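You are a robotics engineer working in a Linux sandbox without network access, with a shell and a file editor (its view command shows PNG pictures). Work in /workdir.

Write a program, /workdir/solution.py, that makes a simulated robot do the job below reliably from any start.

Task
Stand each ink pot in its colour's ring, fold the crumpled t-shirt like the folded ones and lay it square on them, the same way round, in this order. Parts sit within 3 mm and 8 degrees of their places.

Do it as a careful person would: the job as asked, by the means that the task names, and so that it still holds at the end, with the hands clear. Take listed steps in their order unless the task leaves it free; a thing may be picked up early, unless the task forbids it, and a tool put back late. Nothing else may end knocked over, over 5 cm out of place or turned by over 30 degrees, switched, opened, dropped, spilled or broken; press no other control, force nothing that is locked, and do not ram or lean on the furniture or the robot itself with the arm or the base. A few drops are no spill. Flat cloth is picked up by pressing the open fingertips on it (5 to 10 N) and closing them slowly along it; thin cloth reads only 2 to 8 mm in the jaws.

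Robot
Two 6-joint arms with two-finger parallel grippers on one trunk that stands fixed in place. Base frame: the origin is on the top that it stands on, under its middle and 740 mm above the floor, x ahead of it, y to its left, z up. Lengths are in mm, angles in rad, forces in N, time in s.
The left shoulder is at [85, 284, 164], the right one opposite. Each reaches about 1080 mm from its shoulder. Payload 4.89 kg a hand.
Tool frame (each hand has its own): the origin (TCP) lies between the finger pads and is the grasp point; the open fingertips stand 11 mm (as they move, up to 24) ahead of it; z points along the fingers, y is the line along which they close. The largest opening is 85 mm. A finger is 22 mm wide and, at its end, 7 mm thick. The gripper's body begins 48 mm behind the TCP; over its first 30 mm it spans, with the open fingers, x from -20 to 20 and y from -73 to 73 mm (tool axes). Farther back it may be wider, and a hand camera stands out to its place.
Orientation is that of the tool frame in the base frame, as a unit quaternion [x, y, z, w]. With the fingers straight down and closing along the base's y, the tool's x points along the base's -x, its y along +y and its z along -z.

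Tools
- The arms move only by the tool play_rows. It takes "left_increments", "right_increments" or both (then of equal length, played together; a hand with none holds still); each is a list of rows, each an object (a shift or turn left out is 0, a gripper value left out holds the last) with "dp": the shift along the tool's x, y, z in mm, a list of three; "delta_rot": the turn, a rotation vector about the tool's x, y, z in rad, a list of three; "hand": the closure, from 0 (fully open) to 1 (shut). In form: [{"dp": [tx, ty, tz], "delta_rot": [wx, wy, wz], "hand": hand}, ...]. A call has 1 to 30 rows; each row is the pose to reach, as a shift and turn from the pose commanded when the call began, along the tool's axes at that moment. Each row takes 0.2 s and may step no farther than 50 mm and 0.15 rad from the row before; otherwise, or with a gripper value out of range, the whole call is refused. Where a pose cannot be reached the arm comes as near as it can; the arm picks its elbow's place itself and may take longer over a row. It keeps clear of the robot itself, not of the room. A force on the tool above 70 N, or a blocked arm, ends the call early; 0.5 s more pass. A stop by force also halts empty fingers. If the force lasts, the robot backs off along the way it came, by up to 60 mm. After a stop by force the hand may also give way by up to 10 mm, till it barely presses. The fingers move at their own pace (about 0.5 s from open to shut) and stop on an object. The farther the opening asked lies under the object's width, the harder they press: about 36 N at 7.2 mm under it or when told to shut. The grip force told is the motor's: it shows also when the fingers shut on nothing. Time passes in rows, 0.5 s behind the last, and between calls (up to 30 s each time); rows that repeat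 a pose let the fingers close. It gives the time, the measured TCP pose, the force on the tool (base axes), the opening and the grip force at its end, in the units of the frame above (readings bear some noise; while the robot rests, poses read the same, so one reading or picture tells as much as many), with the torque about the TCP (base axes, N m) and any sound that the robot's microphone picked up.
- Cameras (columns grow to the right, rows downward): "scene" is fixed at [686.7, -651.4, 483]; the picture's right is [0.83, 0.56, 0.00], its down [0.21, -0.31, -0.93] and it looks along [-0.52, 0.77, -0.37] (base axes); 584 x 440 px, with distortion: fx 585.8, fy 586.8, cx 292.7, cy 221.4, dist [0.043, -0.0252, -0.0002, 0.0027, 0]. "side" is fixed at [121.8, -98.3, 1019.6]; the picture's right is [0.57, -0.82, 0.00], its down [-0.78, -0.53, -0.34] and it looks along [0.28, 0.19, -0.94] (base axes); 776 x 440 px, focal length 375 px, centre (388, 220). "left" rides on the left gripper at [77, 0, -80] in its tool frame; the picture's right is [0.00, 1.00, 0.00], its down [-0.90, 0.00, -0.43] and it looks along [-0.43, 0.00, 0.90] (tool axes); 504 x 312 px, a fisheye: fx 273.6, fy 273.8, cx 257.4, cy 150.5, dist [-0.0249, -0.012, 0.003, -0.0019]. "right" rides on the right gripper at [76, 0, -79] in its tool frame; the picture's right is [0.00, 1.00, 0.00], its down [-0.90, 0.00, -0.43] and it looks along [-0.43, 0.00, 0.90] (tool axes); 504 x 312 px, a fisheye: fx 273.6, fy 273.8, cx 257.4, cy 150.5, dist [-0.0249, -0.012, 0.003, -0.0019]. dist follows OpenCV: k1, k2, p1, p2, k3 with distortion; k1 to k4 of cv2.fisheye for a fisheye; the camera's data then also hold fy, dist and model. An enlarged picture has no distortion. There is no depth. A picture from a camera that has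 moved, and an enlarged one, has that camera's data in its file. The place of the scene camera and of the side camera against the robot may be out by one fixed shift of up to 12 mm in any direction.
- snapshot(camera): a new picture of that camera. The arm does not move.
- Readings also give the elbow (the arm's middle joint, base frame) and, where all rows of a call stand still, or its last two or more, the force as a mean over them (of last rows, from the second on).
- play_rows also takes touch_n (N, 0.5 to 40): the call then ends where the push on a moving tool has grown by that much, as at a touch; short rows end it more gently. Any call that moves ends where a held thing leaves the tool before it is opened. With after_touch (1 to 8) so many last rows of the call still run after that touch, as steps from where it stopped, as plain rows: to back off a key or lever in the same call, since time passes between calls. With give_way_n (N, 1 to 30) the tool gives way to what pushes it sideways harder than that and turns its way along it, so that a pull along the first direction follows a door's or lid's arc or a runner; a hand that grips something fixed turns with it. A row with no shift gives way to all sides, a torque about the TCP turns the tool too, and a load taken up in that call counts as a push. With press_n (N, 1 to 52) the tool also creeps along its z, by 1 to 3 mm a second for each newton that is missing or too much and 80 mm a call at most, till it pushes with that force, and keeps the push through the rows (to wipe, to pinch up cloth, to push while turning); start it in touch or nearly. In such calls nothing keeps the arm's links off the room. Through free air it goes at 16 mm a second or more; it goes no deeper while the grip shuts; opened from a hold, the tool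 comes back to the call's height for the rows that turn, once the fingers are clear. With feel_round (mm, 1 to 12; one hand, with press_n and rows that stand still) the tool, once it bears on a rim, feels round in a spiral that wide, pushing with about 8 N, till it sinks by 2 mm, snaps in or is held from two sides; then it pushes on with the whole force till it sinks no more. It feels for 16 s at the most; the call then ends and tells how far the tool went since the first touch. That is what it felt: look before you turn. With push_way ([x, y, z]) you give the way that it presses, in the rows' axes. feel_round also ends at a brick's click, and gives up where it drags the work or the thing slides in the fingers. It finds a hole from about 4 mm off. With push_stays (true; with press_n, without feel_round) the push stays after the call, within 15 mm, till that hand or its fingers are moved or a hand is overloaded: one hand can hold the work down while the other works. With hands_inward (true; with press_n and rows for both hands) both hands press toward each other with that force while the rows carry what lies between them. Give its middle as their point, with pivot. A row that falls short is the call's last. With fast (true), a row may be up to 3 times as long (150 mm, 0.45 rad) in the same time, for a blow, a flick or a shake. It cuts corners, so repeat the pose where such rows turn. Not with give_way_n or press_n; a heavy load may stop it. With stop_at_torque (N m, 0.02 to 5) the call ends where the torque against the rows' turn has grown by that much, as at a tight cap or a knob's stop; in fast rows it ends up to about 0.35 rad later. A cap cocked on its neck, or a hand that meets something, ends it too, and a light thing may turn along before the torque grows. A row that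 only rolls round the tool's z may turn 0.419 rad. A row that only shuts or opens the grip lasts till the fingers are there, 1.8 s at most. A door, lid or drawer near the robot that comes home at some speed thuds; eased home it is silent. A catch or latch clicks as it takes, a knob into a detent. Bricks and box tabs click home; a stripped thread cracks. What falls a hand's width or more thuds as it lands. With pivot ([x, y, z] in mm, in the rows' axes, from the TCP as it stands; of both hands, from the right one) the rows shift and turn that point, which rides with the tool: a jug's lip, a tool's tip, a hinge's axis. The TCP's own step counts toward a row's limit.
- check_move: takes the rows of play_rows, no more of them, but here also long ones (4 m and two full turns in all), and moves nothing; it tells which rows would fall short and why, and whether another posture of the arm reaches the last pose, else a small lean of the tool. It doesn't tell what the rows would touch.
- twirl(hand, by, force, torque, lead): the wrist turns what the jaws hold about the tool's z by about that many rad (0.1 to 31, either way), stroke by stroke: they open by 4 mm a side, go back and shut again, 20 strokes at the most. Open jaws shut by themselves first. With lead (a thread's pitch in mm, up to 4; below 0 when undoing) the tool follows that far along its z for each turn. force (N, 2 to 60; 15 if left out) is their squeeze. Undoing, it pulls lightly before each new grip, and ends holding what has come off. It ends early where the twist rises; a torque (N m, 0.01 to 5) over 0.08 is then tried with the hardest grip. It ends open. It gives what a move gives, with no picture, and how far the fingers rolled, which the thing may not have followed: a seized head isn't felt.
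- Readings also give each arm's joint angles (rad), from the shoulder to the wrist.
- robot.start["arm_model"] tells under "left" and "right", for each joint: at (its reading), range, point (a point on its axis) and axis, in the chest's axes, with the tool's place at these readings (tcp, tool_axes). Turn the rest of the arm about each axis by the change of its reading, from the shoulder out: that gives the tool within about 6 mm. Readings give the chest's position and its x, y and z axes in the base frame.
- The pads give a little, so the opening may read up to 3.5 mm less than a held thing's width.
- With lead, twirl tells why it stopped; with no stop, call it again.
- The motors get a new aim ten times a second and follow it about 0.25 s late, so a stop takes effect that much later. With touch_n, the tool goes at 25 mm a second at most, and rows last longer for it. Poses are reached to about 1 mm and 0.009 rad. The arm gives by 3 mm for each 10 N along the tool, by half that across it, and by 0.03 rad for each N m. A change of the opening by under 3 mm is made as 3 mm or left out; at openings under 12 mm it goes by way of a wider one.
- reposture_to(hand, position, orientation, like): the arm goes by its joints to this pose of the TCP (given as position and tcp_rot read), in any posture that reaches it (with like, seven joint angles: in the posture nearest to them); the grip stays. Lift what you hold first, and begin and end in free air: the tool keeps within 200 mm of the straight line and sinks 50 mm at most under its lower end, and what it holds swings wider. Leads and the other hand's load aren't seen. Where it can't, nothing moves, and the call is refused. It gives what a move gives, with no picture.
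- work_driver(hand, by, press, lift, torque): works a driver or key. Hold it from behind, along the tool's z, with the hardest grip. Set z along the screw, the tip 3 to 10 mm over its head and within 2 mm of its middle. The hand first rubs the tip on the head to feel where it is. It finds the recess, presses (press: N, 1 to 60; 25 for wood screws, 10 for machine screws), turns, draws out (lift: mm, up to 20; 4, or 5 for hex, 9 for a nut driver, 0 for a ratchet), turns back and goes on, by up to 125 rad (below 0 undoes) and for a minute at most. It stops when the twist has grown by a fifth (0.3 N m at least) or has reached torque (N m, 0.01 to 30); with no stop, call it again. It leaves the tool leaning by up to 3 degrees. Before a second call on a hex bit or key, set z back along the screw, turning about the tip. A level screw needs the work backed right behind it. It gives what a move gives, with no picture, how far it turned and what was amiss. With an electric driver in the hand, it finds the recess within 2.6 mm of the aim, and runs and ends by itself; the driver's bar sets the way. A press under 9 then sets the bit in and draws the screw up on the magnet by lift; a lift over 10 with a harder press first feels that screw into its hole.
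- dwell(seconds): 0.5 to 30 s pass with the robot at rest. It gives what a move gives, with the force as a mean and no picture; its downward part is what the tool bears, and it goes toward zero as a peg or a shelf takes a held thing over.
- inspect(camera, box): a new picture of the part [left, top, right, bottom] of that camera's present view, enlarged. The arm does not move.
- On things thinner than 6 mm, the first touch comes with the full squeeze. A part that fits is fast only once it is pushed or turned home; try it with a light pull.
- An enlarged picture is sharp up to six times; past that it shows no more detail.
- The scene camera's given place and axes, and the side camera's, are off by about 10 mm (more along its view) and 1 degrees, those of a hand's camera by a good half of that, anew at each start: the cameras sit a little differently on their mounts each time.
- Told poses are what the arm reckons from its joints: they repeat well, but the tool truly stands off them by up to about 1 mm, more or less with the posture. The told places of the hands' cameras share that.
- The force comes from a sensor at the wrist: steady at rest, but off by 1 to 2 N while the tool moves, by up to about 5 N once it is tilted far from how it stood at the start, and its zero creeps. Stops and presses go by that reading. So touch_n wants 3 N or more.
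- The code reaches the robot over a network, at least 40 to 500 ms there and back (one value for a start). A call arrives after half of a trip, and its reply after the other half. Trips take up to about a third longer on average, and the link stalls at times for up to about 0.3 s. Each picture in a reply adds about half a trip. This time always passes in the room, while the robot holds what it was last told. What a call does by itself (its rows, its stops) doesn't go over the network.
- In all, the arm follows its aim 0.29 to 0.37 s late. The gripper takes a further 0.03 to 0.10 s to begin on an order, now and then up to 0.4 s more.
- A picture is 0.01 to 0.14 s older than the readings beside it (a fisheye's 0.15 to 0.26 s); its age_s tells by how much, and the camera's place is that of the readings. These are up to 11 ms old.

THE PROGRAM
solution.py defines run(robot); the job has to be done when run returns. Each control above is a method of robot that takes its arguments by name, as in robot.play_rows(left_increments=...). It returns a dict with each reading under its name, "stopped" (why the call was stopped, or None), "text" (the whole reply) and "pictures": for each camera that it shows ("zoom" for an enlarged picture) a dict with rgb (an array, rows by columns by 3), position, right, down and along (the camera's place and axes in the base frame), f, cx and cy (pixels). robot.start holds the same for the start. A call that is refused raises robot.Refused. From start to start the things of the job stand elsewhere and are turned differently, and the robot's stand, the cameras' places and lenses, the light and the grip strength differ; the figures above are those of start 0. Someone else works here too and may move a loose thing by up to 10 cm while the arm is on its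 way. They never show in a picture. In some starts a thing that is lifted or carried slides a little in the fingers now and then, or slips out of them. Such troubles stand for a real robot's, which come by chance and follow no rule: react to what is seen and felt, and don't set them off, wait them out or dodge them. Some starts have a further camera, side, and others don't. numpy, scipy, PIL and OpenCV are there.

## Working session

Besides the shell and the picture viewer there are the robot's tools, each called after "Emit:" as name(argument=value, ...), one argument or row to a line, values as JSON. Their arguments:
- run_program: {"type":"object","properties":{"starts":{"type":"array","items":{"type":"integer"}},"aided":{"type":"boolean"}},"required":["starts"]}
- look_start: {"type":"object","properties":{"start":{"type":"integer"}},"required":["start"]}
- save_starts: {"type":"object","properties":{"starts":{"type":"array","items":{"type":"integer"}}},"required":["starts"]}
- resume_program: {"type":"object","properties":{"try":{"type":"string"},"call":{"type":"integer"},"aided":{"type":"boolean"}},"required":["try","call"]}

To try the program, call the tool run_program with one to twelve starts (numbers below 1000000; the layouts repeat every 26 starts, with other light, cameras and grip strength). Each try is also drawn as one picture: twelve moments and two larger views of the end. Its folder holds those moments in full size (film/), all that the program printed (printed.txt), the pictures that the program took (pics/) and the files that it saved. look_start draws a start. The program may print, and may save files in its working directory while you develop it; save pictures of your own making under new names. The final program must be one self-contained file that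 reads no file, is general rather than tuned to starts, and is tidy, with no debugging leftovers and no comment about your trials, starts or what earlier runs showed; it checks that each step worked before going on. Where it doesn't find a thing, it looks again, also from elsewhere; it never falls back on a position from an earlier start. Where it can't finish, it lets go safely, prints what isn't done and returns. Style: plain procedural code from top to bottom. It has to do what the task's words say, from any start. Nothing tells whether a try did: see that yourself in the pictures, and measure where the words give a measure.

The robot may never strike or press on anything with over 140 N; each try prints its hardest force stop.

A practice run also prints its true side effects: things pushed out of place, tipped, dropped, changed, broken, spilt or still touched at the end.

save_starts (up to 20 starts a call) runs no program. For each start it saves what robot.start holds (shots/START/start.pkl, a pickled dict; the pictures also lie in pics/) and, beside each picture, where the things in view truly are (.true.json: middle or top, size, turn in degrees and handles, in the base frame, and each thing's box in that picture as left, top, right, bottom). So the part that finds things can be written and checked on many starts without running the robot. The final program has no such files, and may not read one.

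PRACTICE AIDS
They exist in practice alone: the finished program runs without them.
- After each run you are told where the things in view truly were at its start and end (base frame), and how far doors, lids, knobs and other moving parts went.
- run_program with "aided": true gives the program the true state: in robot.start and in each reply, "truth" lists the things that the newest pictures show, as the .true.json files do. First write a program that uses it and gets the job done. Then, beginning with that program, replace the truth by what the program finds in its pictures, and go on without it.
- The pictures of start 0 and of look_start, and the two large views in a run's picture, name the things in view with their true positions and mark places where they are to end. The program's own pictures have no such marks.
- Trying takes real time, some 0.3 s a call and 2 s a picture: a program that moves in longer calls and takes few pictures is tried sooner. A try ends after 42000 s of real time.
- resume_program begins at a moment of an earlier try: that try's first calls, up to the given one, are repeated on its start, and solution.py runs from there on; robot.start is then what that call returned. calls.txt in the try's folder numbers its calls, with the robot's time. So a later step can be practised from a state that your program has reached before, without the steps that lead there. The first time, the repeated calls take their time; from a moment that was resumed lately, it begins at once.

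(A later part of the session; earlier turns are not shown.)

Emit:
run_program(
  starts=[413,414,415,416],
)

```text
start 413: the program ran to its end; ended at 452 s after 162 calls; force stops 0; side effects: none; picture: runs/055_start413/film.png
truly, at the start (base frame, mm): red ink pot middle [96.0, -189.0, 25.0], turned -91.0 degrees; orange ink pot middle [386.0, -39.0, 25.0], turned -147.0 degrees; green ink pot middle [269.0, -68.0, 25.0], turned 96.0 degrees; teal ink pot middle [498.0, -120.0, 25.0], turned 30.0 degrees; black ink pot middle [407.0, -167.0, 25.0], turned 174.0 degrees; crumpled cream t-shirt middle [381.0, 141.0, 21.0], its own corners (two of the hem, then the upper outer ends) [[419.0, 124.0, 2.0], [436.0, 142.0, 2.0], [394.0, 237.0, 1.0], [463.0, 31.0, 2.0]], the middle of its top edge [370.0, 94.0, 1.0], 28% lying open; ink pot rack middle [377.0, -275.0, 10.0], turned 90.0 degrees
truly, at the end (base frame, mm): red ink pot middle [479.0, -273.0, 30.0], turned -131.0 degrees; orange ink pot middle [426.0, -274.0, 30.0], turned -172.0 degrees; green ink pot middle [372.0, -273.0, 30.0], turned 76.0 degrees; teal ink pot middle [318.0, -274.0, 30.0], turned 29.0 degrees; black ink pot middle [263.0, -273.0, 30.0], turned -167.0 degrees; crumpled cream t-shirt middle [380.0, 514.0, 57.0], its own corners (two of the hem, then the upper outer ends) [[279.0, 468.0, 51.0], [266.0, 585.0, 53.0], [368.0, 590.0, 56.0], [368.0, 446.0, 52.0]], the middle of its top edge [276.0, 510.0, 49.0], 25% lying open; folded cream t-shirt middle [362.0, 515.0, 31.0], turned 91.0 degrees; folded cream t-shirt middle [352.0, 511.0, 10.0], turned 89.0 degrees; ink pot rack middle [372.0, -273.0, 10.0], turned 90.0 degrees
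Done: the ink pots stand in their rings, and the t-shirt lies folded on the pile.

start 414: the program ran to its end; ended at 753 s after 337 calls; force stops 0; side effects: none; picture: runs/055_start414/film.png
truly, at the start (base frame, mm): red ink pot middle [378.0, -42.0, 25.0], turned -122.0 degrees; orange ink pot middle [95.0, -91.0, 25.0], turned 86.0 degrees; green ink pot middle [467.0, -44.0, 25.0], turned 85.0 degrees; teal ink pot middle [190.0, 4.0, 25.0], turned -124.0 degrees; black ink pot middle [255.0, -18.0, 25.0], turned -103.0 degrees; crumpled cream t-shirt middle [345.0, 209.0, 21.0], its own corners (two of the hem, then the upper outer ends) [[376.0, 182.0, 2.0], [397.0, 194.0, 2.0], [384.0, 297.0, 1.0], [392.0, 81.0, 2.0]], the middle of its top edge [320.0, 167.0, 1.0], 28% lying open; ink pot rack middle [327.0, -225.0, 10.0], turned 90.0 degrees
truly, at the end (base frame, mm): red ink pot middle [433.0, -224.0, 30.0], turned -134.0 degrees; orange ink pot middle [381.0, -222.0, 30.0], turned 34.0 degrees; green ink pot middle [326.0, -220.0, 30.0], turned 73.0 degrees; teal ink pot middle [272.0, -218.0, 30.0], turned -166.0 degrees; black ink pot middle [217.0, -216.0, 30.0], turned -61.0 degrees; crumpled cream t-shirt middle [320.0, 567.0, 58.0], its own corners (two of the hem, then the upper outer ends) [[231.0, 537.0, 49.0], [223.0, 625.0, 57.0], [277.0, 647.0, 61.0], [294.0, 523.0, 53.0]], the middle of its top edge [215.0, 560.0, 43.0], 26% lying open; folded cream t-shirt middle [312.0, 565.0, 31.0], turned 91.0 degrees; folded cream t-shirt middle [302.0, 561.0, 10.0], turned 89.0 degrees
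Done: the ink pots stand in their rings, and the t-shirt lies folded on the pile.

start 415: the program ran to its end; ended at 233 s after 146 calls; force stops 0; side effects: ink black on the floor; picture: runs/055_start415/film.png
truly, at the start (base frame, mm): red ink pot middle [237.0, -34.0, 25.0], turned 3.0 degrees; orange ink pot middle [148.0, -31.0, 25.0], turned -113.0 degrees; green ink pot middle [370.0, -20.0, 25.0], turned -76.0 degrees; teal ink pot middle [437.0, -78.0, 25.0], turned 13.0 degrees; black ink pot middle [473.0, -138.0, 25.0], turned 9.0 degrees; crumpled cream t-shirt middle [221.0, 211.0, 21.0], its own corners (two of the hem, then the upper outer ends) [[261.0, 199.0, 2.0], [275.0, 218.0, 2.0], [223.0, 308.0, 1.0], [314.0, 111.0, 2.0]], the middle of its top edge [215.0, 163.0, 1.0], 28% lying open
truly, at the end (base frame, mm): red ink pot middle [435.0, -226.0, 30.0], turned -27.0 degrees; orange ink pot middle [379.0, -225.0, 30.0], turned -152.0 degrees; green ink pot middle [325.0, -226.0, 30.0], turned -86.0 degrees; teal ink pot middle [272.0, -225.0, 30.0], turned 5.0 degrees; black ink pot middle [952.0, -1010.0, -724.0], turned -120.0 degrees; crumpled cream t-shirt middle [221.0, 211.0, 21.0], its own corners (two of the hem, then the upper outer ends) [[261.0, 199.0, 2.0], [275.0, 218.0, 2.0], [223.0, 308.0, 1.0], [314.0, 111.0, 2.0]], the middle of its top edge [215.0, 163.0, 1.0], 28% lying open; folded cream t-shirt middle [312.0, 565.0, 31.0], turned 91.0 degrees; ink pot rack middle [326.0, -225.0, 10.0], turned 90.0 degrees; folded cream t-shirt middle [302.0, 561.0, 10.0], turned 89.0 degrees
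Stopped: 1 of the ink pots could not be stood in their rings. Not done: stand the ink pots in their rings; fold the t-shirt and lay it on the pile.

start 416: the program ran to its end; ended at 356 s after 139 calls; force stops 0; side effects: none; picture: runs/055_start416/film.png
truly, at the start (base frame, mm): red ink pot middle [502.0, -12.0, 25.0], turned -88.0 degrees; orange ink pot middle [257.0, -74.0, 25.0], turned 173.0 degrees; green ink pot middle [318.0, -2.0, 25.0], turned 147.0 degrees; teal ink pot middle [393.0, 12.0, 25.0], turned -10.0 degrees; black ink pot middle [357.0, -82.0, 25.0], turned 174.0 degrees; crumpled cream t-shirt middle [307.0, 216.0, 21.0], its own corners (two of the hem, then the upper outer ends) [[347.0, 204.0, 2.0], [361.0, 223.0, 2.0], [309.0, 313.0, 1.0], [400.0, 116.0, 2.0]], the middle of its top edge [301.0, 168.0, 1.0], 29% lying open; ink pot rack middle [377.0, -175.0, 10.0], turned 90.0 degrees
truly, at the end (base frame, mm): red ink pot middle [487.0, -175.0, 30.0], turned -98.0 degrees; orange ink pot middle [432.0, -176.0, 30.0], turned 153.0 degrees; green ink pot middle [379.0, -176.0, 30.0], turned 127.0 degrees; teal ink pot middle [324.0, -176.0, 30.0], turned -29.0 degrees; black ink pot middle [269.0, -175.0, 30.0], turned -166.0 degrees; crumpled cream t-shirt middle [371.0, 616.0, 57.0], its own corners (two of the hem, then the upper outer ends) [[280.0, 560.0, 46.0], [265.0, 658.0, 54.0], [342.0, 676.0, 51.0], [343.0, 568.0, 51.0]], the middle of its top edge [264.0, 608.0, 47.0], 26% lying open; folded cream t-shirt middle [362.0, 615.0, 31.0], turned 91.0 degrees; folded cream t-shirt middle [352.0, 611.0, 10.0], turned 89.0 degrees
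Done: the ink pots stand in their rings, and the t-shirt lies folded on the pile.
```

```bash
cd /workdir; export OMP_NUM_THREADS=1; cmp solution.py runs/055_start416/solution.py && echo same; timeout 20 python3 dev/ends5.py 055 413 414 416; cat runs/055_start415/printed.txt | tail -5
```

```text
same
413 174 199 pile [220.5 183. ] beyond its edges: far 7 collar -7 sides 11 9 size [221. 202.]
414 361 386 pile [219. 183.] beyond its edges: far 5 collar 1 sides 11 1 size [223. 195.]
416 146 171 pile [221.6 184.1] beyond its edges: far 7 collar 9 sides 3 8 size [227. 197.]
Stopped: 1 of the ink pots could not be stood in their rings. Not done: stand the ink pots in their rings; fold the t-shirt and lay it on the pile.
```

View /workdir/view/b.png

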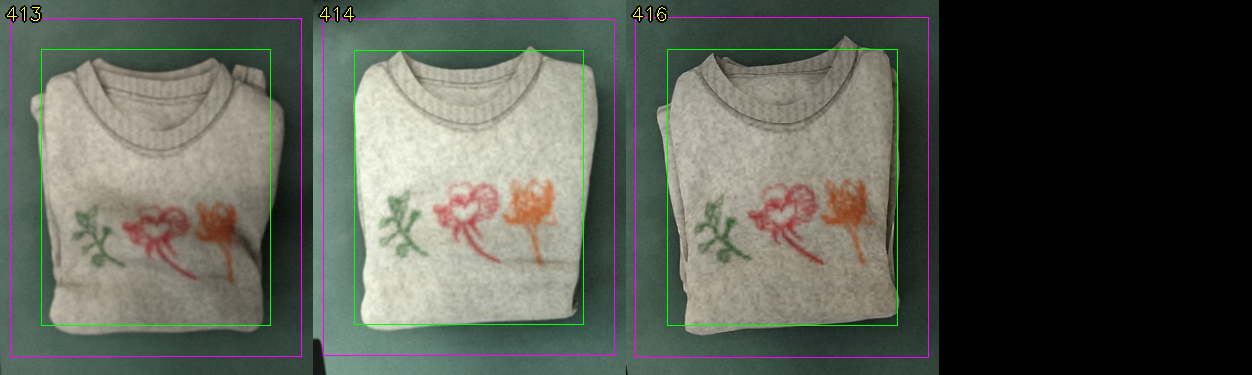

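View /workdir/runs/055_start415/film.png

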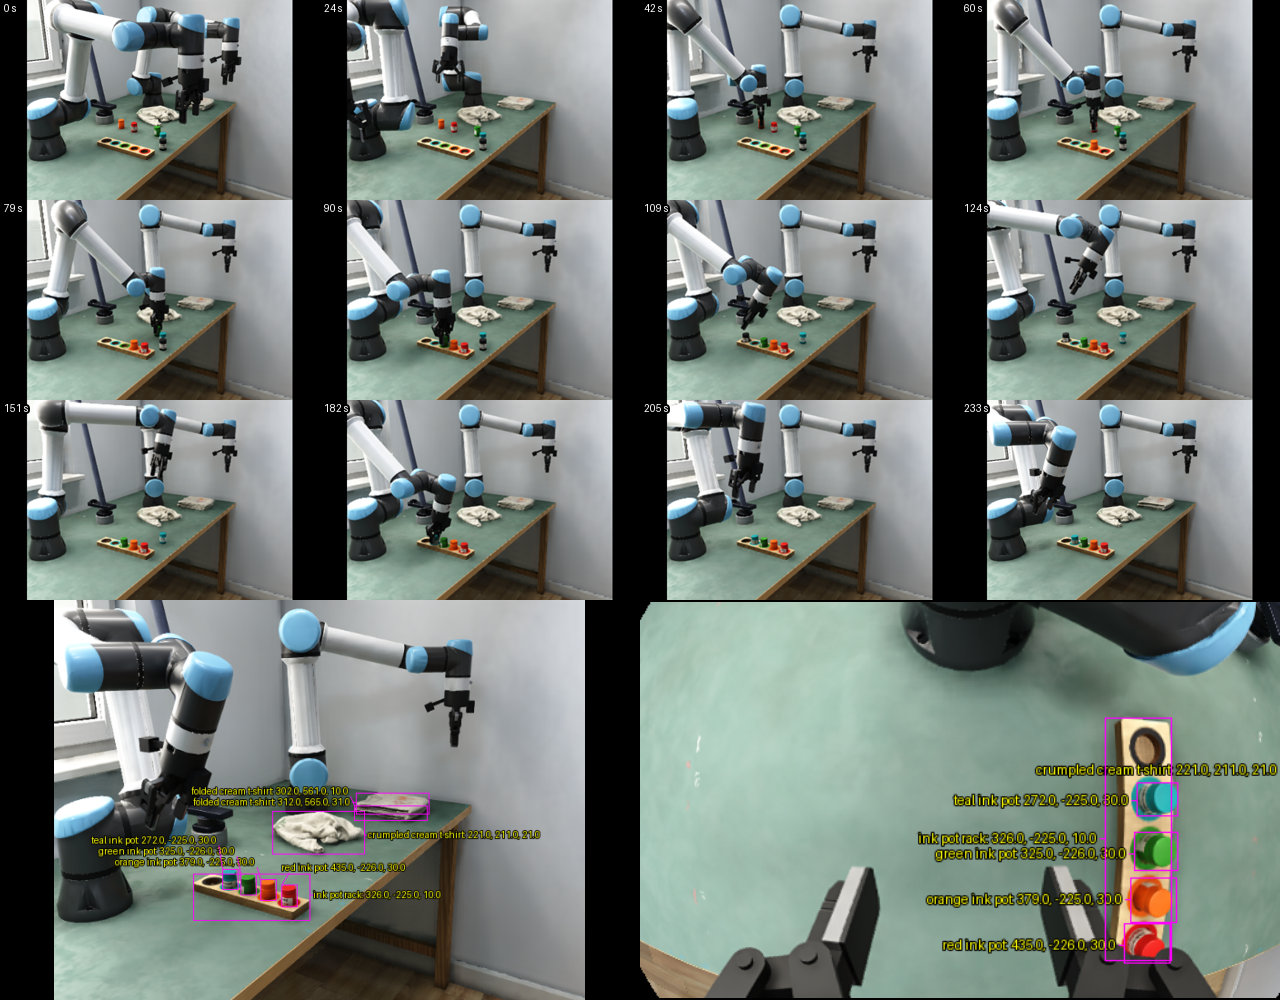

